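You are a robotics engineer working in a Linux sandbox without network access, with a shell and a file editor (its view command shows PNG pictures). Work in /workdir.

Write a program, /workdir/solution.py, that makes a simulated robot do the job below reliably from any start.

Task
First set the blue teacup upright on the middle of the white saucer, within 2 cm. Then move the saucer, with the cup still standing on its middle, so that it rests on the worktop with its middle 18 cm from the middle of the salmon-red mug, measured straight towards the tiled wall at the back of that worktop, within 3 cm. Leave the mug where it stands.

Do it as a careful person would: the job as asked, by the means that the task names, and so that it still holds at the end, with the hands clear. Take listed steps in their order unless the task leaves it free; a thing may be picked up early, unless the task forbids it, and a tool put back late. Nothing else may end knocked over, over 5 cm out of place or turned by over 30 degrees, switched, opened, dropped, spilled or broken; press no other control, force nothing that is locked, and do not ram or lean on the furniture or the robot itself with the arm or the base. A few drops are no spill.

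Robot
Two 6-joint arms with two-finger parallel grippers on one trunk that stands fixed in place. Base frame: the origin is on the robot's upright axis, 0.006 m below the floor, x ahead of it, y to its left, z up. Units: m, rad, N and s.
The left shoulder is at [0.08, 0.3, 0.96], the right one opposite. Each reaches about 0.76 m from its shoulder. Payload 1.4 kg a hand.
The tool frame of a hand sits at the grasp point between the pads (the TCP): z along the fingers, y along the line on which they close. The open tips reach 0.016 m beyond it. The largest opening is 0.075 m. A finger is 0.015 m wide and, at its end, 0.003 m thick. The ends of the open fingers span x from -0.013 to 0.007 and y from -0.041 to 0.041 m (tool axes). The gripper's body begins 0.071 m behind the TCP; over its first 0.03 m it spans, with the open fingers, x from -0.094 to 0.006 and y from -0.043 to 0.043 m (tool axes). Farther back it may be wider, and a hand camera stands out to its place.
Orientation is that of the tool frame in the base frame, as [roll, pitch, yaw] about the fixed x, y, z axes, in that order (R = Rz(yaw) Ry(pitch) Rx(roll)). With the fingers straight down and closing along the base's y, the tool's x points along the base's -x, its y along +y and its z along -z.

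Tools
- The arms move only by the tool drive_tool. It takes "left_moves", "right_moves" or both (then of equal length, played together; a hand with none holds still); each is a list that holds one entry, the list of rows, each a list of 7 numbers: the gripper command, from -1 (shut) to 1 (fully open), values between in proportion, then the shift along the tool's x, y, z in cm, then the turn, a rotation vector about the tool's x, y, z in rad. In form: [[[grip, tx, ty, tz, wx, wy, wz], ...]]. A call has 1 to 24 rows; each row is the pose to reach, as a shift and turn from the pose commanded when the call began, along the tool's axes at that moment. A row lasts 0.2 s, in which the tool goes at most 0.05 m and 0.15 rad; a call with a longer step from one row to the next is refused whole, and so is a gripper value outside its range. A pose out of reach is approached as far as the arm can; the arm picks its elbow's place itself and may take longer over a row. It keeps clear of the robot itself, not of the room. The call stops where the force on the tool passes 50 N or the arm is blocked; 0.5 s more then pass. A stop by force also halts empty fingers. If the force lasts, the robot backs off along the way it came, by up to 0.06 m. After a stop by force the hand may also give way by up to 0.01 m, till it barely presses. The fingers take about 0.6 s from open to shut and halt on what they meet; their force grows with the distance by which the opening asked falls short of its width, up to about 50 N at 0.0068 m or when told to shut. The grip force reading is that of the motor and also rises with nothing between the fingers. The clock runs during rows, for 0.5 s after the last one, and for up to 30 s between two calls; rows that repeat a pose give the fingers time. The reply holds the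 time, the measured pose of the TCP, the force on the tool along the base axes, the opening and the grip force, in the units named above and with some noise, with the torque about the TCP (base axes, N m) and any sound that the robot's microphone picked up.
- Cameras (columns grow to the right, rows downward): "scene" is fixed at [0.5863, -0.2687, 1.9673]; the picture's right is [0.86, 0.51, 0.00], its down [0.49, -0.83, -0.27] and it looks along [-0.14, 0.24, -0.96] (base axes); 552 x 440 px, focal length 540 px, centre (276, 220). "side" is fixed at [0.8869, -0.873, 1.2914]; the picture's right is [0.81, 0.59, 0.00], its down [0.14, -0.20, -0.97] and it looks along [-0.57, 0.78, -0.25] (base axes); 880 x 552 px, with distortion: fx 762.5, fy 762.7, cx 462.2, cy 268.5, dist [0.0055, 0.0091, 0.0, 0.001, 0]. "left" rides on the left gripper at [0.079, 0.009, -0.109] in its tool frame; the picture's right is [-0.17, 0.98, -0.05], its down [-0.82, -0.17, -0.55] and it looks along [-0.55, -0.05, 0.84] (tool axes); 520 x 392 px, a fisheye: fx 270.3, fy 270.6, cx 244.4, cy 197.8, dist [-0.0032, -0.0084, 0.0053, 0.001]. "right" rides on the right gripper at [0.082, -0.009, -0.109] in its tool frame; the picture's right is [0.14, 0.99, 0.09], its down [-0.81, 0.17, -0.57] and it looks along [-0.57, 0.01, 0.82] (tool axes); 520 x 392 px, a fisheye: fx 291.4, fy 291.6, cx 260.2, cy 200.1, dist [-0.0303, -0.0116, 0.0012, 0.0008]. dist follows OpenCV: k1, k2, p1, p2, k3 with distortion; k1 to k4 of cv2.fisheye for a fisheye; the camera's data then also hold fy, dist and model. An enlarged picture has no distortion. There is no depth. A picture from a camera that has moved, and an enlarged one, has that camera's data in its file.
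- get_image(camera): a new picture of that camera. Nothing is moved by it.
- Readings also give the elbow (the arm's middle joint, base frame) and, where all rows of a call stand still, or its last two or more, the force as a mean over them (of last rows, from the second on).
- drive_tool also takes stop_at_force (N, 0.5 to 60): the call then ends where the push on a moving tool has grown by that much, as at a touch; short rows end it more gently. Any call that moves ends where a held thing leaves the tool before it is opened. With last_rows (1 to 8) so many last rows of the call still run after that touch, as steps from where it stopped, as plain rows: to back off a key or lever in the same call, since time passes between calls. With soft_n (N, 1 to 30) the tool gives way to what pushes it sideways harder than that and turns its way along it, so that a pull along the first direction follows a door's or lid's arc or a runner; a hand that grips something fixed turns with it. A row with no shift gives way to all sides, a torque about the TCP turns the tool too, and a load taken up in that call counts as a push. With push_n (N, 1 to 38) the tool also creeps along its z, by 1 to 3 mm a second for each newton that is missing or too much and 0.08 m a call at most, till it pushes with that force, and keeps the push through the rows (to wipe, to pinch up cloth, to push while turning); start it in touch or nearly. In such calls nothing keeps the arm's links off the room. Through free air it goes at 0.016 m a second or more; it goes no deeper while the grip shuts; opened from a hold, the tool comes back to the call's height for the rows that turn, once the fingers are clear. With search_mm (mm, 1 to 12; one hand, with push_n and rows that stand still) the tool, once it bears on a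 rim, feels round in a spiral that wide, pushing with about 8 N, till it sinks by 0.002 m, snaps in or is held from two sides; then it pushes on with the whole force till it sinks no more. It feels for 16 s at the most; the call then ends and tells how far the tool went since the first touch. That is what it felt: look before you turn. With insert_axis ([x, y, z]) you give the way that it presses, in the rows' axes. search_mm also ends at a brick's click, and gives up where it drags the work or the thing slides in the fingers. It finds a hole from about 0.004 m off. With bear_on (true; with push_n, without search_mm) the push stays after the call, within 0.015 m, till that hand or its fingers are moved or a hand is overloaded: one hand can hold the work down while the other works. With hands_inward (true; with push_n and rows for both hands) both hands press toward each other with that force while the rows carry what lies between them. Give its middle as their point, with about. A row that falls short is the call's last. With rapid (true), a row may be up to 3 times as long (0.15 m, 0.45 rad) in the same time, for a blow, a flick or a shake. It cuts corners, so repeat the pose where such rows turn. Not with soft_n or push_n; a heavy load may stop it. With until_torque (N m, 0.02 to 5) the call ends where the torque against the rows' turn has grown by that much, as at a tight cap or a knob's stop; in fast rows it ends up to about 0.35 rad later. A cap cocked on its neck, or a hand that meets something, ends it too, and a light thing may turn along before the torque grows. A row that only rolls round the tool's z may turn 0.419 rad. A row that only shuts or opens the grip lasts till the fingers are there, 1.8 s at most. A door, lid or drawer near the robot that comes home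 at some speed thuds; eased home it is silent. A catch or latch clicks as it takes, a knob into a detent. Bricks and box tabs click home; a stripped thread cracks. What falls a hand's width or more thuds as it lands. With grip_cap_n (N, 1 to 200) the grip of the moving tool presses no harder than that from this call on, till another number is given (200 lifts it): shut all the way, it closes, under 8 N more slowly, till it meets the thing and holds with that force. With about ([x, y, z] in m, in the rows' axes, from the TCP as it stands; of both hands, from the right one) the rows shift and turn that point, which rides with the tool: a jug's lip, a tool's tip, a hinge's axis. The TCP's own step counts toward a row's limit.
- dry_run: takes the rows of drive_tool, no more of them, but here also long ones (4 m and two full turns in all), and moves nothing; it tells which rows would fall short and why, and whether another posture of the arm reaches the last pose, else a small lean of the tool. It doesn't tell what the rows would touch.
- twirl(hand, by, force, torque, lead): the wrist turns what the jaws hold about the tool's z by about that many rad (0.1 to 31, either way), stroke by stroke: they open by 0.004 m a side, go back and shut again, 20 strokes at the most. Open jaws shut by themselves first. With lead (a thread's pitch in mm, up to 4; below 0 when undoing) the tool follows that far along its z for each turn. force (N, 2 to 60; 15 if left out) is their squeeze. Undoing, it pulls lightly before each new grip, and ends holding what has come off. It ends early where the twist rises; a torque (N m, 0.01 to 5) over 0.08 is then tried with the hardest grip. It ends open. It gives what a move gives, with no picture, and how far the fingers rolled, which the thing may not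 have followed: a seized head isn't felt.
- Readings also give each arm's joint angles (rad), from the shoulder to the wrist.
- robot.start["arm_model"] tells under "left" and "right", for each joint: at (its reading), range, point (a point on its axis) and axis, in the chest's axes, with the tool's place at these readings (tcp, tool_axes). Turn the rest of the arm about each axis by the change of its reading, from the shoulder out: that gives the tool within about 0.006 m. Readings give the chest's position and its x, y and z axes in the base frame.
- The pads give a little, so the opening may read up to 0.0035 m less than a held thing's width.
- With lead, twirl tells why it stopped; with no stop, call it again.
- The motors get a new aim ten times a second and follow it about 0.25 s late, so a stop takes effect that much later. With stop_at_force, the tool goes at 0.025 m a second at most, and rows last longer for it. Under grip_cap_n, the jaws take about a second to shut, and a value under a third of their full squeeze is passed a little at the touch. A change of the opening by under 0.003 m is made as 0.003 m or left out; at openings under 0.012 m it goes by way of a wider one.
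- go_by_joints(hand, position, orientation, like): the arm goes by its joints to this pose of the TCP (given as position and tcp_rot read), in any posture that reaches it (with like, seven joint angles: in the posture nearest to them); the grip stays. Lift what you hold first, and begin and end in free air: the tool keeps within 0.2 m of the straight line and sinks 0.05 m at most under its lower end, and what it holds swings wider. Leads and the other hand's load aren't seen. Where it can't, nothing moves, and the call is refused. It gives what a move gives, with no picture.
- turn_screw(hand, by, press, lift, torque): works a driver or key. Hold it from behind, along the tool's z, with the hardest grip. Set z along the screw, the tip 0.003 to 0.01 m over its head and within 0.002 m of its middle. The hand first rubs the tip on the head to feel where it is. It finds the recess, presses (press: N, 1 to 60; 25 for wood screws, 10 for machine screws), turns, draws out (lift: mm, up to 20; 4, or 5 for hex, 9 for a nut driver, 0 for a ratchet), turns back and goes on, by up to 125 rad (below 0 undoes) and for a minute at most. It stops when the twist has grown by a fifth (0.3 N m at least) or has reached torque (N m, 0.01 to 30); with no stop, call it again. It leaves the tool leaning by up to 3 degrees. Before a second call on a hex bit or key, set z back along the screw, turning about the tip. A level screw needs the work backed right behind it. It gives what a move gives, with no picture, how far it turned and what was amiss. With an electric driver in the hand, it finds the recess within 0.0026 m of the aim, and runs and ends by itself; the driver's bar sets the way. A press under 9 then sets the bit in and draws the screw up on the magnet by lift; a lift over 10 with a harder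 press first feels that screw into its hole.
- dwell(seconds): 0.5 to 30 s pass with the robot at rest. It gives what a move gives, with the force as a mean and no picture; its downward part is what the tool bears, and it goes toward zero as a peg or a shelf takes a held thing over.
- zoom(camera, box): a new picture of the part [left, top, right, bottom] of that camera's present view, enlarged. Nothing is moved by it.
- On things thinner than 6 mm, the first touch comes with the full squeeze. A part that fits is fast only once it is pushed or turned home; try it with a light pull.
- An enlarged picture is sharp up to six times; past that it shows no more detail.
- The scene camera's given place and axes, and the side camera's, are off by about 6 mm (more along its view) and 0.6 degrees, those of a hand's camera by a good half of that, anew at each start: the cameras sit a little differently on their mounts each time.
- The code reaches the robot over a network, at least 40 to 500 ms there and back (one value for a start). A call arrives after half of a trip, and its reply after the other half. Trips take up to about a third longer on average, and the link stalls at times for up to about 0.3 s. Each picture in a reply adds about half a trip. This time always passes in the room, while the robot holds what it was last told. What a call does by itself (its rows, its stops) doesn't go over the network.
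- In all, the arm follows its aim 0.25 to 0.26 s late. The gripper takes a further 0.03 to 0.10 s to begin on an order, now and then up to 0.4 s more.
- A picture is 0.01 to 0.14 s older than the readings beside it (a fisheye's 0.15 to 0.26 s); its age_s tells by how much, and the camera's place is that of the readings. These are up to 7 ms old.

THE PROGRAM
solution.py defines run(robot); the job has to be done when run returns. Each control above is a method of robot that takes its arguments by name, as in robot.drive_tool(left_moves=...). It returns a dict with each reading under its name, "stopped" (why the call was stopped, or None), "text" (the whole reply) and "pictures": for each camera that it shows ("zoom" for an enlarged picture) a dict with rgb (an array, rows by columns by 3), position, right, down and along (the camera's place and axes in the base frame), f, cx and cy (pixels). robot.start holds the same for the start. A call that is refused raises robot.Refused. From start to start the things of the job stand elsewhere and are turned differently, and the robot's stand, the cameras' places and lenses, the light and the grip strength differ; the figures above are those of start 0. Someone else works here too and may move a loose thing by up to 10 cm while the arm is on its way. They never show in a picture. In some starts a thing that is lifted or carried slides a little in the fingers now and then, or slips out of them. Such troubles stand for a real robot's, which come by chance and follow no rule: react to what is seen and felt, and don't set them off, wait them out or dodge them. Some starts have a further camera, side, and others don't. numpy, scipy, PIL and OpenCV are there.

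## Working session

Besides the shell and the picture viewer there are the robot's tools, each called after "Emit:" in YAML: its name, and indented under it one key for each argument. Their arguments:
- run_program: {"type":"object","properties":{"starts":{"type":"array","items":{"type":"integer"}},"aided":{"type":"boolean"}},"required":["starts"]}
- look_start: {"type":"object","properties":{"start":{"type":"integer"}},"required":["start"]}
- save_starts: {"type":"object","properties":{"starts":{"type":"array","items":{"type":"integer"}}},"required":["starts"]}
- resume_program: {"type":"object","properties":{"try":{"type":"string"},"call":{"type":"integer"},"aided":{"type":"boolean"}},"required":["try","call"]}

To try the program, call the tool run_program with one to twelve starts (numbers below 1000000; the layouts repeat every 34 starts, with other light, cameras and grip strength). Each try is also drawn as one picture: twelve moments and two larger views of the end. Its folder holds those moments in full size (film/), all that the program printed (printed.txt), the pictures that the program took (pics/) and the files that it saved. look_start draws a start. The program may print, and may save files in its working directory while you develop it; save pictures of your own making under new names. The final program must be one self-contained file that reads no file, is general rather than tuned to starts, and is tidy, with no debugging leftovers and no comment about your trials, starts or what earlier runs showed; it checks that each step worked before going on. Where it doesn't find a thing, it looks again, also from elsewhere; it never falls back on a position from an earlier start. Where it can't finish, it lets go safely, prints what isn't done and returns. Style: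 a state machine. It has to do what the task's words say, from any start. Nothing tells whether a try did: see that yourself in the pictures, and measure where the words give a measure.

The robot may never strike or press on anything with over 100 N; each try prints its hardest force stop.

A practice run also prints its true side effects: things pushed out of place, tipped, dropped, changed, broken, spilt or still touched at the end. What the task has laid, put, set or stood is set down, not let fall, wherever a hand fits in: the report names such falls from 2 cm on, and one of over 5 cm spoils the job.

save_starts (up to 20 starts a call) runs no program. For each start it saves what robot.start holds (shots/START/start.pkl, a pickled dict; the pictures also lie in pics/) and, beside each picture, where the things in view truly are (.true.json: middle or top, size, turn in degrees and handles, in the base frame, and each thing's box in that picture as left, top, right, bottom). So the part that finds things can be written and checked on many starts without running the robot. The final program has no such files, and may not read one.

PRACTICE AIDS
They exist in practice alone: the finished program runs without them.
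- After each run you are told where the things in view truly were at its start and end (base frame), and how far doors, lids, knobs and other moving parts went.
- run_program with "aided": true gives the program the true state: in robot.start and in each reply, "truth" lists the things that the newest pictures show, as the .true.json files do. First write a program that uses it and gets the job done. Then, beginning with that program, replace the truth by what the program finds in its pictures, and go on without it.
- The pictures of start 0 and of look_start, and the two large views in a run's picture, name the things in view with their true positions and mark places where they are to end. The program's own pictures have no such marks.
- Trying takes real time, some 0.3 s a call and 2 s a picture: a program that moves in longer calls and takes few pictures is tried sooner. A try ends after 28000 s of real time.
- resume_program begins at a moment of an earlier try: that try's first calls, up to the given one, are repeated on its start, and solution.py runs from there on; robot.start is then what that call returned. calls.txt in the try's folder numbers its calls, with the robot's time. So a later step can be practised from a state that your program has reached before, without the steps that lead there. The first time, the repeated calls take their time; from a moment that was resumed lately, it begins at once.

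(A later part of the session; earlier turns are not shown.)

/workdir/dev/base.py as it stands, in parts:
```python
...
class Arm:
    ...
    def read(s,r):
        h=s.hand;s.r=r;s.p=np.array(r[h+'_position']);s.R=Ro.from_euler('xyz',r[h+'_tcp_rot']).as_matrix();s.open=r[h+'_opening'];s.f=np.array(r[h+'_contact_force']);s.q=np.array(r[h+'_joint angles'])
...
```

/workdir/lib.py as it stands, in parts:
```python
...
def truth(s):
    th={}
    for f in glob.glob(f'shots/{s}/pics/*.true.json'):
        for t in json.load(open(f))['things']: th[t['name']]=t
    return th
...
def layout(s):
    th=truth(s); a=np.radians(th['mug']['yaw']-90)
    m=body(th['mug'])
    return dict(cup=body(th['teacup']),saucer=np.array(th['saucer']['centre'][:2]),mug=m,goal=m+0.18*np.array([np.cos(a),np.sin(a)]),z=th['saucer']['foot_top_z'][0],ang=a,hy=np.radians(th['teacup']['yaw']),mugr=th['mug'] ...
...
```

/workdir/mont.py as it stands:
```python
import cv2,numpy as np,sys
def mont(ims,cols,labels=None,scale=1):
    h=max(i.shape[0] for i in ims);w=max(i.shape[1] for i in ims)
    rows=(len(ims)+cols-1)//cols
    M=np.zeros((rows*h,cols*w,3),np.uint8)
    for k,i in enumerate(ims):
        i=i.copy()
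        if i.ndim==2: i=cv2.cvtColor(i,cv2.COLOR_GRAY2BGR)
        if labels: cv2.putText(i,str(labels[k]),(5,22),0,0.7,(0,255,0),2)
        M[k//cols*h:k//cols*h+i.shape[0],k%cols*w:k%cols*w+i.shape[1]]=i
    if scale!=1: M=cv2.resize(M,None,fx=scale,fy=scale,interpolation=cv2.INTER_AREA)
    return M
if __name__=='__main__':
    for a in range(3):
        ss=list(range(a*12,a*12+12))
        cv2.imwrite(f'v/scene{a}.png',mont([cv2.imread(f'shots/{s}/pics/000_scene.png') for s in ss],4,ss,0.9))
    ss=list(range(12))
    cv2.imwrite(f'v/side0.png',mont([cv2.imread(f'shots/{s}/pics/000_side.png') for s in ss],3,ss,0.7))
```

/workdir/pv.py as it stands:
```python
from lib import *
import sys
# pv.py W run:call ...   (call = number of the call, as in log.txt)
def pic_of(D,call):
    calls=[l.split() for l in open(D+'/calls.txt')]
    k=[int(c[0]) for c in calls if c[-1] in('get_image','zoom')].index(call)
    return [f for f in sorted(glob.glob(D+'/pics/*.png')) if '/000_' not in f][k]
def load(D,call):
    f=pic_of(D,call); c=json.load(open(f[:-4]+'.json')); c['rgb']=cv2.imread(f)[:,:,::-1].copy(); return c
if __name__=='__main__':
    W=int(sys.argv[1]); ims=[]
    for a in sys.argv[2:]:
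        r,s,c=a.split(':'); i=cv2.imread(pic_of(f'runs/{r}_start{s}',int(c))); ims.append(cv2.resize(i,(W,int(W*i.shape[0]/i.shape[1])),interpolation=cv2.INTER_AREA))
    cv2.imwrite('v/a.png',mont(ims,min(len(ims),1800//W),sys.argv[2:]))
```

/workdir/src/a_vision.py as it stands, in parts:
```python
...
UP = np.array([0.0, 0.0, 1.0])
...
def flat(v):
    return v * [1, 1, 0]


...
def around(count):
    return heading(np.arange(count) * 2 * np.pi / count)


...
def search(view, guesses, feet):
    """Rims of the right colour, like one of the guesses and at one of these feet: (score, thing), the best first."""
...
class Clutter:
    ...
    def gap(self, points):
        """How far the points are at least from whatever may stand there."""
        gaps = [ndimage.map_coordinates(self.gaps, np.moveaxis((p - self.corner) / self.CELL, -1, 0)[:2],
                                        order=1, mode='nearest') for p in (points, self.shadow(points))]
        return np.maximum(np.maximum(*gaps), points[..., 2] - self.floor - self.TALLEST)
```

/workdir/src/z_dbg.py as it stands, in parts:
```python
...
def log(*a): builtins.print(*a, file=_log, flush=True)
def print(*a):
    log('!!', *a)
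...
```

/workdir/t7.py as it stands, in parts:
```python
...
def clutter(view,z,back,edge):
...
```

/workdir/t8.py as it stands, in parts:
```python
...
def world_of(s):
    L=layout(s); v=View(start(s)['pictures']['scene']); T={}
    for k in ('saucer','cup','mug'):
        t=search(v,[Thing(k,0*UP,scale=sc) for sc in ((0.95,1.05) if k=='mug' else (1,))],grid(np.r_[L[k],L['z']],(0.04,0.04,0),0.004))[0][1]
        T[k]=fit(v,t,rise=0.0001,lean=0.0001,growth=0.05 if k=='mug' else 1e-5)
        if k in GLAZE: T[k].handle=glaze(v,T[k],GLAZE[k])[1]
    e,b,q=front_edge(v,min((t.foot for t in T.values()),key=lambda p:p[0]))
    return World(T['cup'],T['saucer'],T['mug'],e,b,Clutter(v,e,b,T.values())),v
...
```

```bash
cd /workdir && sed -n 1,62p runs/025_start14/log.txt | cut -c1-190; echo; sed -n 8,32p runs/025_start19/log.txt | cut -c1-190
```

```text
  1 go [ 307 -297 1018] err[ 0  0 -1] b1 e1.35 L0.0 o0.0749 T[743 -40 948]y-100t0 S[ 494 -103  927]y53t0
== survey call 3 t=5.1 
  4 search saucer [(1.5, [496, -108]), (1.5, [500, -104]), (1.5, [508, -104])]
  5 fit saucer [ 502 -105  907] ax[0. 0.] s1.000 m1.00
  5 fit saucer [ 502 -105  907] ax[0. 0.] s1.000 m1.00
  5 fit cup [509 -71 913] ax[-1.  0.] s0.999 m0.16
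  5 search cup [(1.49, [748, -44]), (0.85, [680, 424]), (0.84, [720, 364])]
  6 fit cup [749 -44 907] ax[-0.  0.] s1.015 m0.91
  6 fit cup [749 -44 907] ax[-0. -0.] s1.017 m0.91
  6 search mug [(1.47, [452, 156]), (1.07, [452, 156]), (0.98, [484, 148])]
  7 fit mug [450 158 907] ax[0. 0.] s1.014 m0.73
  7 fit mug [450 159 907] ax[0. 0.] s1.014 m0.73
== reach_for_cup call 7 t=5.1 
  9 go [ 683  -89 1022] err[ 0  0 -2] b49 e0.50 L0.0 o0.0512 T[ 784 -110  948]y-100t0 S[ 494 -103  927]y53t0
== pinch_cup call 9 t=17.2 ('right', 1, 30)
  10 fit cup [786 -97 938] ax[-3. -1.] s1.000 m0.56
  11 go [ 732 -136 1007] err[ 1 -2 -1] b56 e0.52 L0.0 o0.0512 T[ 784 -110  948]y-100t0 S[ 494 -103  927]y53t0
  12 fit cup [ 787 -103  937] ax[-4. -0.] s1.000 m0.84
  13 go [ 731 -139 1000] err[ 0  0 -7] b56 e0.57 L0.0 o0.0512 T[ 784 -110  948]y-100t0 S[ 494 -103  927]y53t0
  14 go [ 747 -127  979] err[-2  3  1] b57 e0.42 L0.0 o0.0512 T[ 784 -110  948]y-100t0 S[ 494 -103  927]y53t0
  15 shut7 [ 746 -128  971] o0.0056 T[ 785 -103  950]y-91t44 S[ 494 -103  927]y53t0
  16 shut15 [ 746 -128  970] o0.0053 T[ 785 -104  949]y-91t43 S[ 494 -103  927]y53t0
  17 shut30 [ 746 -128  971] o0.005 T[ 785 -104  949]y-91t43 S[ 494 -103  927]y53t0
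== carry_cup call 17 t=31.6 
  18 go [ 744 -131  998] err[ 4 -1  5] b58 e0.49 L1.5 o0.005 T[ 785 -103  979]y-89t47 S[ 494 -103  927]y53t0
  19 go [ 741 -130  993] err[ 0 -1  0] b57 e0.50 L1.1 o0.005 T[ 782 -104  974]y-90t45 S[ 494 -103  927]y53t0
  20 fit cup [798 -76 980] ax[-36. -30.] s1.000 m0.73
  21 go [ 504 -198 1038] err[-1 -1  0] b15 e0.83 L1.1 o0.005 T[ 532 -175  999]y-95t1 S[ 494 -103  927]y53t0
== place_cup call 21 t=40.4 
  22 fit cup [ 534 -166  972] ax[-4. -1.] s1.000 m0.76
  22 fit saucer [447 -93 937] ax[1. 1.] s1.000 m0.19
!! place_cup: the saucer is not where it was
== carry_cup call 22 t=40.4 
  23 go [ 501 -200 1038] err[1 0 1] b15 e0.85 L1.1 o0.005 T[ 528 -176  999]y-95t1 S[ 494 -103  927]y53t0
  24 fit cup [ 532 -168  972] ax[-4. -1.] s1.000 m0.76
  25 go [ 505 -198 1038] err[ 0 -1  0] b15 e0.82 L1.1 o0.005 T[ 533 -173 1000]y-95t1 S[ 494 -103  927]y53t0
== place_cup call 25 t=46.5 
  26 fit cup [ 535 -165  973] ax[-3. -1.] s1.000 m0.77
  26 fit saucer [439 -88 936] ax[-7.  1.] s1.000 m0.22
!! place_cup: the saucer is not where it was
== carry_cup call 26 t=46.5 
  27 go [ 502 -199 1035] err[ 2  0 -2] b15 e0.85 L1.1 o0.005 T[ 529 -175  996]y-95t1 S[ 494 -103  927]y53t0
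  28 fit cup [ 532 -167  970] ax[-3. -1.] s1.000 m0.74
  29 go [ 505 -197 1039] err[ 0 -1  2] b15 e0.82 L1.1 o0.005 T[ 533 -173 1001]y-95t1 S[ 494 -103  927]y53t0
== place_cup call 29 t=52.7 
  30 fit cup [ 535 -165  974] ax[-4. -1.] s1.000 m0.76
  30 fit saucer [438 -79 925] ax[-4. -4.] s1.000 m0.22
!! place_cup: the saucer is not where it was
== carry_cup call 30 t=52.7 
  31 go [ 502 -198 1036] err[ 1  0 -1] b15 e0.86 L1.1 o0.005 T[ 530 -174  997]y-95t1 S[ 494 -103  927]y53t0
  32 fit cup [ 533 -166  970] ax[-4. -1.] s1.000 m0.74
  33 go [ 505 -197 1038] err[ 0 -1  1] b15 e0.82 L1.1 o0.005 T[ 533 -173 1000]y-95t1 S[ 494 -103  927]y53t0
== place_cup call 33 t=58.9 
  34 fit cup [ 535 -165  973] ax[-3. -1.] s1.000 m0.76
  34 fit saucer [448 -87 934] ax[ 0. -1.] s1.000 m0.22
!! place_cup: the saucer is not where it was
== put_cup_back call 34 t=58.9 
  35 go [ 502 -198 1036] err[ 1  1 -1] b15 e0.85 L1.1 o0.005 T[ 530 -175  997]y-95t1 S[ 494 -103  927]y53t0
  36 fit cup [ 533 -166  970] ax[-4. -1.] s1.000 m0.75
  37 go [ 713 -136  992] err[-1  0  0] b63 e0.88 L1.1 o0.005 T[ 765 -116  980]y-106t52 S[ 494 -103  927]y53t0
  38 go [ 716 -135  965] err[1 1 6] b61 e0.88 L1.1 o0.005 T[ 768 -115  952]y-107t50 S[ 494 -103  927]y53t0
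  39 go [ 717 -135  964] err[1 1 7] b61 e0.88 L0.0 o0.005 T[ 768 -115  951]y-107t50 S[ 494 -103  927]y53t0

  6 search cup [(1.48, [768, -124]), (0.82, [740, -240]), (0.7, [720, -156])]
  7 fit cup [ 768 -124  917] ax[-0.  0.] s1.014 m0.93
  7 fit cup [ 768 -124  917] ax[-1.  0.] s1.015 m0.93
  7 search mug [(1.5, [484, 136]), (1.48, [484, 136]), (0.88, [476, 132])]
  8 fit mug [483 134 916] ax[-0.  0.] s1.002 m0.65
  8 fit mug [483 134 916] ax[-0.  0.] s1.001 m0.67
== reach_for_cup call 8 t=7.0 
  10 go [ 687 -137 1035] err[ 0 -1  5] b54 e0.53 L0.0 o0.0499 T[834 -96 947]y-93t0 S[522 -36 926]y-74t0
== pinch_cup call 10 t=20.0 ('right', 1, 5)
  11 fit cup [835 -98 953] ax[-4. -2.] s1.000 m0.69
!! pinch_cup: the cup is out of reach
== withdraw call 11 t=20.0 
  12 go [ 250 -216 1059] err[0 0 2] b30 e1.81 L0.0 o0.0499 T[834 -96 947]y-93t0 S[522 -36 926]y-74t0
== survey call 13 t=26.8 
  14 search saucer [(1.5, [536, -40]), (0.52, [656, -288]), (0.5, [744, -296])]
  15 fit saucer [536 -37 916] ax[-0.  0.] s1.000 m1.00
  15 fit saucer [536 -37 916] ax[-0.  0.] s1.000 m1.00
  15 fit cup [520  -4 922] ax[-0.  0.] s1.000 m0.12
  15 search cup [(1.16, [844, -96]), (0.78, [880, -176]), (0.64, [780, -160])]
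  16 fit cup [846 -98 917] ax[-0.  0.] s1.015 m0.89
  16 fit cup [846 -98 917] ax[-1.  1.] s1.016 m0.90
  16 search mug [(1.5, [484, 136]), (1.48, [484, 136]), (0.88, [476, 132])]
  17 fit mug [483 134 916] ax[-0.  0.] s1.002 m0.65
  17 fit mug [483 134 916] ax[-0.  0.] s1.001 m0.67
== reach_for_cup call 17 t=26.8 
```

```bash
cd /workdir && cat > moves.py <<'E'
import glob,re,sys,numpy as np
seen=set()
for D in sorted(glob.glob('runs/*')):
    try: L=open(D+'/log.txt').read().split('\n')
    except: continue
    P=[]
    for l in L:
        m=re.search(r'T\[(.*?)\]y(\S+)t(\d+) S\[(.*?)\]y(\S+)t(\d+)',l)
        if m: P.append([np.array(m.group(i).split(),int) for i in (1,4)])
        if 'shut' in l: break
    if len(P)<2: continue
    for k in (0,1):
        d=P[-1][k]-P[0][k]
        if np.linalg.norm(d)>15: print(D[5:],'TS'[k],P[0][k][:2],'->',P[-1][k][:2],d[:2],round(np.linalg.norm(d)),'reach',round(np.hypot(P[0][k][0]-80,300-abs(P[0][k][1]))),round(np.hypot(P[-1][k][0]-80,300-abs(P[-1][k][1]))))
E
python moves.py; python - <<'E'
from lib import *
print(sorted((round(float(np.hypot(layout(s)['cup'][0]-.08,.3-abs(layout(s)['cup'][1]))),3),s) for s in range(34)))
E
sed -n 63,80p runs/025_start14/log.txt | cut -c1-170; python pv.py 520 025:14:22 025:19:11 025:14:10
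```

```text
010_start26 T [678 -24] -> [690 -27] [12 -3] 15 reach 659 668
014_start23 T [726 -38] -> [691   8] [-35  46] 59 reach 697 677
016_start23 T [557  52] -> [560  68] [ 3 16] 16 reach 538 533
024_start5 T [698 -61] -> [ 698 -135] [  0 -74] 74 reach 663 640
024_start9 T [642 -15] -> [649  28] [ 7 43] 44 reach 630 631
025_start0 T [ 659 -162] -> [ 718 -141] [59 21] 63 reach 595 658
025_start13 T [622 -96] -> [681 -83] [59 13] 61 reach 579 639
025_start14 T [743 -40] -> [ 785 -103] [ 42 -63] 76 reach 712 732
025_start16 T [647  -4] -> [736 -21] [ 89 -17] 91 reach 640 713
025_start17 T [782   4] -> [784  15] [ 2 11] 19 reach 762 760
025_start18 T [745 -11] -> [768  -6] [23  5] 29 reach 725 748
025_start19 T [ 755 -122] -> [834 -96] [79 26] 83 reach 698 781
[(0.576, 7), (0.579, 13), (0.588, 1), (0.592, 6), (0.595, 0), (0.6, 4), (0.609, 31), (0.614, 12), (0.628, 24), (0.63, 9), (0.631, 25), (0.632, 15), (0.636, 2), (0.64, 11), (0.64, 16), (0.643, 22), (0.652, 27), (0.658, 26), (0.659, 21), (0.663, 5), (0.664, 28), (0.665, 18), (0.669, 8), (0.671, 17), (0.68, 20), (0.697, 23), (0.697, 30), (0.698, 19), (0.698, 29), (0.712, 14), (0.715, 3), (0.715, 32), (0.716, 33), (0.742, 10)]
  40 go [ 740 -122  999] err[-1  2  1] b60 e0.43 L0.0 o0.038 T[ 802 -123  948]y-131t35 S[ 494 -103  927]y53t0
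== let_go call 40 t=74.9 
  41 go [ 740 -121  999] err[0 1 0] b60 e0.42 L0.0 o0.0502 T[ 802 -123  948]y-131t35 S[ 494 -103  927]y53t0
  42 go [ 714 -130 1029] err[ 0 -1 -5] b60 e0.62 L0.0 o0.0502 T[ 802 -123  948]y-131t35 S[ 494 -103  927]y53t0
== withdraw call 42 t=78.7 
  43 go [ 266 -275 1059] err[-1 -1  1] b30 e1.82 L0.0 o0.0502 T[ 802 -123  948]y-131t35 S[ 494 -103  927]y53t0
== survey call 44 t=84.8 
  45 search saucer [(1.5, [500, -108]), (0.75, [332, 140]), (0.74, [332, -108])]
  46 fit saucer [ 502 -105  907] ax[0. 0.] s1.000 m1.00
  46 fit saucer [ 502 -105  907] ax[0. 0.] s1.000 m1.00
  46 fit cup [511 -71 913] ax[0. 1.] s1.000 m0.11
  46 search cup [(0.99, [788, -148]), (0.85, [680, 424]), (0.84, [720, 364])]
  47 fit cup [ 783 -147  907] ax[-0.  0.] s1.002 m0.23
  47 fit cup [ 783 -147  907] ax[-0.  0.] s1.000 m0.23
  48 fit cup [680 426 907] ax[0. 0.] s1.000 m0.10
  48 fit cup [681 427 907] ax[-0.  0.] s0.996 m0.12
  49 fit cup [721 364 907] ax[-0.  0.] s0.997 m0.09
  49 fit cup [721 364 907] ax[-0.  0.] s0.995 m0.09
```

View /workdir/v/a.png

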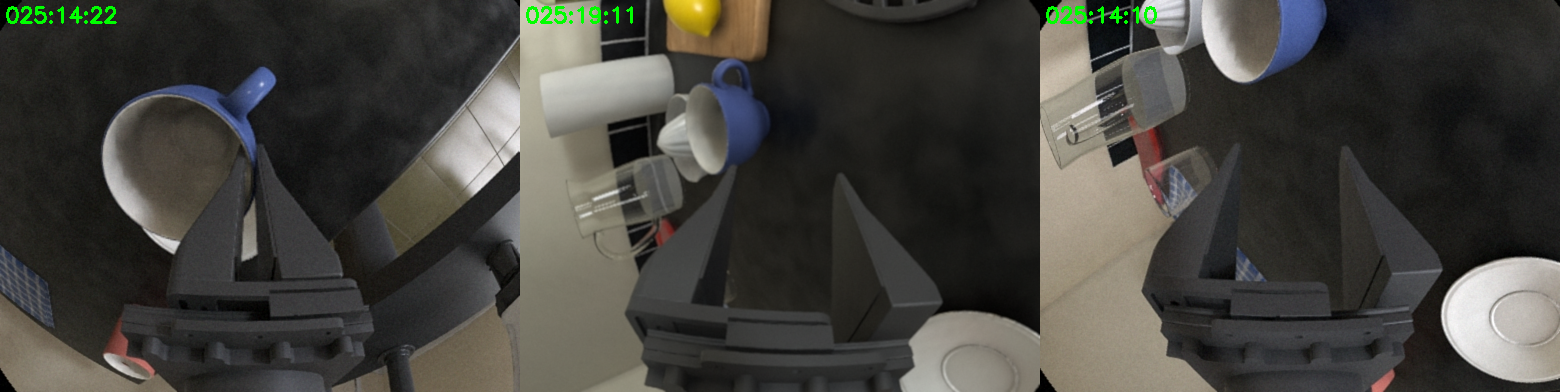

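```bash
cd /workdir && sed -n 81,86p runs/025_start14/log.txt | cut -c1-170; grep -v "fit\|search" runs/025_start17/log.txt | cut -c1-150 | head -80; python - <<'E'
import cv2,numpy as np
from pv import *
a=cv2.imread(pic_of('runs/025_start14',50))
fs=[f for f in sorted(glob.glob('runs/025_start17/pics/*scene.png'))]; print(fs)
ims=[cv2.resize(a,(552,440))]+[cv2.imread(f) for f in fs[:5]]
cv2.imwrite('v/a.png',mont([cv2.resize(i,(552,440)) for i in ims],3,['14']+[f[-13:-10] for f in fs[:5]]))
E
```

```text
  49 search cup [(1.23, [768, -188]), (1.1, [744, -168]), (0.97, [848, -112])]
  50 fit cup [ 761 -182  931] ax[30. 41.] s1.019 m0.76
  50 fit cup [ 761 -182  933] ax[31. 41.] s1.023 m0.75
  50 search mug [(1.47, [452, 156]), (1.07, [452, 156]), (0.98, [484, 148])]
  51 fit mug [450 159 907] ax[0. 0.] s1.014 m0.73
  51 fit mug [450 159 907] ax[0. 0.] s1.014 m0.74
== survey call 2 t=2.5 
== reach_for_cup call 6 t=2.5 
  8 go [ 627  -72 1032] err[ 1 -1 -4] b37 e0.27 L0.0 o0.0469 T[782   4 942]y-90t0 S[ 504 -153  921]y-168t0
== pinch_cup call 8 t=11.9 ('right', -1, 10)
  10 go [ 700  -20 1004] err[ 1  1 -3] b58 e0.55 L0.0 o0.05 T[783   5 942]y-90t0 S[ 504 -153  921]y-168t0
  12 go [ 709   -2 1002] err[0 0 3] b65 e0.62 L0.0 o0.05 T[783   5 942]y-90t0 S[ 504 -153  921]y-168t0
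  13 go [732   3 975] err[1 0 3] b65 e0.39 L0.0 o0.05 T[783   5 942]y-90t0 S[ 504 -153  921]y-168t0
  14 shut7 [730   2 960] o0.0031 T[784  15 957]y-73t53 S[ 504 -153  921]y-168t0
  15 shut15 [730   2 961] o0.0027 T[783  15 958]y-73t52 S[ 504 -153  921]y-168t0
  16 shut30 [730   2 960] o0.0027 T[784  15 957]y-73t53 S[ 504 -153  921]y-168t0
== carry_cup call 16 t=25.0 
  17 go [728   2 987] err[3 2 6] b66 e0.44 L1.5 o0.0027 T[782  14 985]y-73t55 S[ 504 -153  921]y-168t0
  18 go [726   0 980] err[ 1  1 -2] b64 e0.46 L1.1 o0.0027 T[780  13 977]y-73t54 S[ 504 -153  921]y-168t0
  20 go [ 523 -110 1025] err[-1  2 -2] b20 e0.49 L1.1 o0.0024 T[561 -87 984]y-59t8 S[ 504 -153  921]y-168t0
== place_cup call 20 t=32.9 
!! place_cup: the saucer has been moved
== carry_cup call 21 t=32.9 
  22 go [ 518 -110 1030] err[0 1 1] b21 e0.56 L1.1 o0.0024 T[557 -89 990]y-59t9 S[ 504 -153  921]y-168t0
  24 go [ 470 -178 1032] err[ 0  1 -2] b14 e0.71 L1.1 o0.002 T[ 496 -147  983]y-41t2 S[ 504 -153  921]y-168t0
== place_cup call 24 t=36.8 
!! place_cup: the cup is not in the fingers
== let_go call 25 t=36.8 
  26 go [ 469 -178 1032] err[-1  0  0] b14 e0.71 L0.0 o0.0496 T[ 487 -151  948]y-48t0 S[ 504 -153  921]y-168t0
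  27 go [ 443 -184 1066] err[1 0 0] b14 e0.68 L0.0 o0.0496 T[ 487 -151  948]y-48t0 S[ 504 -153  921]y-168t0
== withdraw call 27 t=40.5 
  28 go [ 235 -227 1049] err[-2 -1  0] b30 e1.82 L0.0 o0.0496 T[ 487 -151  948]y-48t0 S[ 504 -153  921]y-168t0
== survey call 29 t=44.2 
== reach_for_cup call 32 t=44.2 
  33 go [ 452 -162 1054] err[ 2  0 -1] b11 e0.73 L0.0 o0.0289 T[ 487 -151  948]y-48t0 S[ 504 -153  921]y-168t0
== pinch_cup call 33 t=50.8 ('right', -1, 15)
  35 go [ 450 -162 1015] err[ 3 -2 -1] b8 e0.91 L0.0 o0.0289 T[ 487 -151  948]y-48t0 S[ 504 -153  921]y-168t0
  37 go [ 447 -160 1014] err[ 2 -1  0] b10 e0.98 L0.0 o0.0289 T[ 487 -151  948]y-48t0 S[ 504 -153  921]y-168t0
  38 go [ 449 -160  978] err[ 0 -1 -1] b10 e1.14 L0.0 o0.0289 T[ 487 -151  948]y-48t0 S[ 504 -153  921]y-168t0
  39 shut7 [ 449 -160  977] o0.0051 T[ 486 -154  949]y-51t1 S[ 504 -153  921]y-168t0
  40 shut15 [ 449 -160  977] o0.0051 T[ 486 -154  949]y-51t1 S[ 504 -153  921]y-168t0
  41 shut30 [ 449 -160  977] o0.0048 T[ 486 -154  949]y-50t1 S[ 504 -153  921]y-168t0
== carry_cup call 41 t=60.1 
  42 go [ 442 -161 1009] err[0 0 1] b15 e1.18 L1.5 o0.0048 T[ 480 -156  983]y-51t6 S[ 504 -153  921]y-168t0
  44 go [ 466 -165 1008] err[-1  1  1] b11 e0.88 L1.5 o0.0048 T[ 500 -151  981]y-39t2 S[ 504 -153  921]y-168t0
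== place_cup call 44 t=64.4 
  46 go [ 468 -171  995] err[-1 -1  2] b9 e0.85 L1.5 o0.0048 T[ 500 -155  967]y-34t0 S[ 504 -153  921]y-168t0
  48 go [ 471 -169  987] err[2 1 3] b9 e0.87 L1.5 o0.0048 T[ 504 -154  959]y-34t0 S[ 504 -153  921]y-168t0
  49 go [ 470 -170  979] err[1 0 1] b9 e0.90 L1.5 o0.0048 T[ 503 -154  950]y-34t1 S[ 504 -153  921]y-168t0
  50 go [ 470 -170  977] err[1 1 2] b9 e0.92 L0.0 o0.0048 T[ 503 -155  949]y-34t0 S[ 504 -153  921]y-168t0
  51 go [ 468 -170  979] err[-2  0  1] b9 e0.91 L0.0 o0.0129 T[ 503 -155  948]y-34t0 S[ 504 -153  921]y-168t0
== let_go call 51 t=72.3 
  52 go [ 468 -170  979] err[0 0 0] b9 e0.91 L0.0 o0.0299 T[ 503 -155  948]y-34t0 S[ 504 -153  921]y-168t0
  53 go [ 461 -172 1022] err[-2 -1 -2] b8 e0.71 L0.0 o0.0299 T[ 503 -155  948]y-34t0 S[ 504 -153  921]y-168t0
== withdraw call 53 t=75.6 
  54 go [ 242 -217 1055] err[-1  1  1] b30 e1.82 L0.0 o0.0299 T[ 503 -155  948]y-34t0 S[ 504 -153  921]y-168t0
== survey call 55 t=79.6 
== reach_for_saucer call 58 t=79.6 
  60 go [ 409 -219  992] err[-2  0 -2] b67 e2.47 L0.0 o0.0269 T[ 503 -155  948]y-34t0 S[ 504 -153  921]y-168t0
== pinch_saucer call 60 t=87.4 ('right', 1, 30)
  63 go [ 422 -209  968] err[ 9  0 23] b74 e2.60 L0.0 o0.0269 T[ 503 -155  948]y-34t0 S[ 504 -153  921]y-168t0
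  64 go [ 421 -210  964] err[ 8  0 19] b73 e2.61 L-1.5 o0.0269 T[ 503 -155  948]y-34t0 S[ 504 -153  921]y-168t0
  66 go [ 445 -197  964] err[10 -3 23] b74 e2.52 L-1.5 o0.0269 T[ 503 -155  948]y-34t0 S[ 504 -153  921]y-168t0
  67 go [ 445 -198  964] err[ 9 -4 23] b74 e2.53 L-1.5 o0.0269 T[ 503 -155  948]y-34t0 S[ 504 -153  921]y-168t0
  68 go [ 444 -197  964] err[ 8 -3 22] b74 e2.53 L-1.5 o0.0078 T[ 503 -155  948]y-34t0 S[ 504 -153  921]y-168t0
  69 shut200 [ 444 -197  964] o0.0 T[ 503 -155  948]y-34t0 S[ 504 -153  921]y-168t0
!! pinch_saucer: the fingers have missed the saucer
== let_go call 69 t=97.2 
  70 go [ 444 -197  966] err[1 0 2] b74 e2.53 L0.0 o0.0235 T[ 503 -155  948]y-34t0 S[ 504 -153  921]y-168t0
  71 go [ 410 -217  976] err[1 0 1] b74 e2.63 L0.0 o0.0235 T[ 503 -155  948]y-34t0 S[ 504 -153  921]y-168t0
== withdraw call 71 t=102.0 
  72 go [ 277 -294 1064] err[-1  1  0] b30 e1.82 L0.0 o0.0235 T[ 503 -155  948]y-34t0 S[ 504 -153  921]y-168t0
== survey call 73 t=106.5 
== reach_for_saucer call 76 t=106.5 
  78 go [ 409 -220  988] err[-2  1 -3] b70 e2.52 L0.0 o0.0265 T[ 503 -155  948]y-34t0 S[ 504 -153  921]y-168t0
== pinch_saucer call 78 t=114.3 ('right', 1, 30)
  81 go [ 412 -209  943] err[ 0  1 -2] b70 e2.62 L0.0 o0.0265 T[ 503 -155  948]y-34t0 S[ 504 -153  921]y-168t0
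  83 go [ 436 -196  942] err[-1 -1 -1] b69 e2.53 L0.0 o0.0265 T[ 503 -155  948]y-34t0 S[ 504 -153  921]y-168t0
  84 go [ 437 -196  941] err[ 0  0 -2] b69 e2.52 L0.0 o0.0071 T[ 503 -155  948]y-34t0 S[ 504 -153  921]y-168t0
  85 shut200 [ 437 -197  940] o0.0014 T[ 505 -155  949]y-34t1 S[ 504 -153  922]y-169t1
  87 go [ 437 -197  943] err[ 0 -1  0] b68 e2.50 L0.0 o0.0014 T[ 505 -154  949]y-34t3 S[ 504 -153  923]y-169t3
== slide_saucer call 88 t=123.1 
  89 go [ 453 -122  942] err[ 0 -2 -1] b68 e2.34 L0.0 o0.0014 T[523 -82 949]y-35t3 S[521 -81 923]y-169t3
  91 go [484 -48 944] err[ 0 -1  0] b68 e2.09 L0.0 o0.0014 T[549   0 949]y-28t3 S[546   1 923]y-163t3
  93 go [503  19 945] err[ 1 -2  1] b68 e1.85 L0.0 o0.0014 T[562  74 949]y-21t3 S[559  75 923]y-155t3
  95 go [545  87 946] err[ 1 -1  2] b68 e1.47 L0.0 o0.0014 T[586 153 949]y-5t3 S[584 153 923]y-139t3
['runs/025_start17/pics/000_scene.png', 'runs/025_start17/pics/003_scene.png', 'runs/025_start17/pics/036_scene.png', 'runs/025_start17/pics/068_scene.png', 'runs/025_start17/pics/090_scene.png', 'runs/025_start17/pics/122_scene.png']
```

View /workdir/v/a.png

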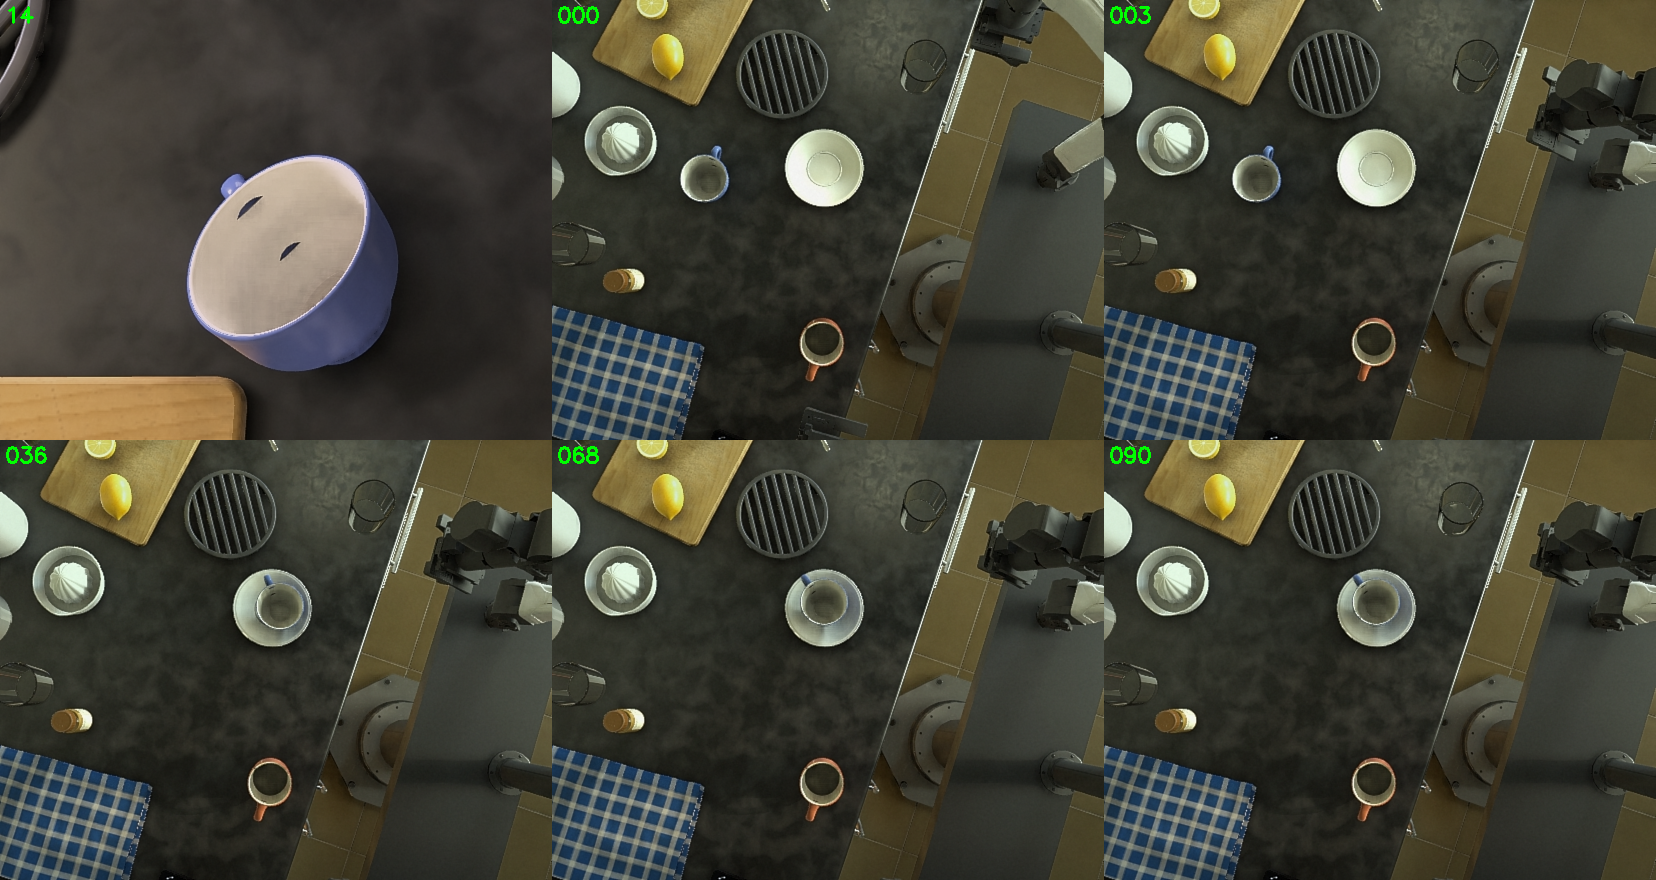

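```bash
cd /workdir && cat > t13.py <<'E'
from t8 import *
# how much of each true thing the clutter map misses
def misses(s,W):
    out=[]
    for n,t in truth(s).items():
        if n in('teacup','saucer','mug') or 'centre' not in t: continue
        c=np.array(t['centre'])
        if not(0.3<c[0]<0.8 and abs(c[1])<0.55 and c[2]>0.9) or 'lid' in n or 'cap' in n: continue
        r=min(t['size'][:2])/2
        P=flat(c)+W.edge*UP+0.8*r*around(12)+flat(W.saucer.foot-np.r_[layout(s)['saucer'],0])
        g=W.clutter.gap(P).max()
        if g>0.012: out.append(f"{n}({c[0]:.2f},{c[1]:.2f} h{t['size'][2]:.2f}):{g*1000:.0f}")
    return out
if __name__=='__main__':
  for s in range(34):
    W,v=world_of(s); print(s,*misses(s,W))
E
python t13.py | tail -34
```

```text
0 teaspoon(0.57,-0.55 h0.01):138 trivet(0.61,-0.38 h0.02):73
1
2 teaspoon(0.58,-0.53 h0.01):51
3 teaspoon(0.66,-0.38 h0.01):67
4 box grater(0.56,0.43 h0.24):579 teaspoon(0.66,-0.54 h0.01):146
5 teaspoon(0.58,-0.54 h0.01):23
6 beer bottle(0.47,-0.35 h0.28):143 teaspoon(0.61,-0.48 h0.01):155
7 teaspoon(0.57,-0.54 h0.01):182 trivet(0.65,-0.33 h0.02):65
8 box grater(0.54,0.42 h0.24):61 trivet(0.72,-0.23 h0.02):112 juice glass(0.68,-0.55 h0.08):14
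9 teaspoon(0.60,-0.50 h0.01):40
10 teaspoon(0.63,-0.41 h0.01):32
11 teaspoon(0.57,-0.54 h0.01):182 trivet(0.63,-0.40 h0.02):117
12 tumbler(0.43,-0.38 h0.09):163 teaspoon(0.63,-0.49 h0.01):90
13 olive oil bottle(0.51,0.23 h0.29):454 teaspoon(0.56,-0.51 h0.01):36
14
15 teaspoon(0.61,-0.51 h0.01):37
16 trivet(0.69,-0.34 h0.02):239
17 tumbler(0.39,-0.39 h0.09):210 box grater(0.49,0.41 h0.24):65 teaspoon(0.65,-0.51 h0.01):127
18 squash bottle(0.47,-0.35 h0.23):66 teaspoon(0.65,-0.47 h0.01):227
19 potato masher(0.53,0.32 h0.23):173 teaspoon(0.68,-0.50 h0.01):28
20 juice glass(0.65,-0.42 h0.08):173
21 bag of flour(0.50,-0.46 h0.19):78 trivet(0.69,-0.23 h0.02):23 teaspoon(0.70,-0.43 h0.01):30
22
23 trivet(0.66,-0.27 h0.02):39
24 teaspoon(0.64,-0.47 h0.01):40
25 teaspoon(0.65,-0.49 h0.01):204
26 teaspoon(0.60,-0.35 h0.01):81 juice glass(0.64,-0.53 h0.08):276
27 teaspoon(0.65,-0.47 h0.01):206
28 teaspoon(0.61,-0.51 h0.01):111
29 beer bottle(0.50,0.33 h0.28):14 juice glass(0.61,-0.41 h0.08):91 teaspoon(0.64,-0.32 h0.01):33
30 trivet(0.65,-0.29 h0.02):262 teaspoon(0.66,-0.48 h0.01):321
31 teaspoon(0.62,-0.51 h0.01):40
32
33 teaspoon(0.61,-0.40 h0.01):34
```

```bash
cd /workdir && python - <<'E'
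from pv import *
ims=[];ls=[]
for r,s in [(24,6),(25,12),(25,13),(25,18),(25,19),(24,4),(24,8),(25,16),(25,20)]:
    f=sorted(glob.glob(f'runs/0{r}_start{s}/pics/*scene.png'))[1]; ims.append(cv2.resize(cv2.imread(f),(600,478))); ls.append(s); print(cv2.imread(f).shape)
cv2.imwrite('v/a.png',mont(ims,3,ls))
E
```

```text
(440, 552, 3)
(440, 552, 3)
(440, 552, 3)
(440, 552, 3)
(440, 552, 3)
(440, 552, 3)
(440, 552, 3)
(440, 552, 3)
(440, 552, 3)
```

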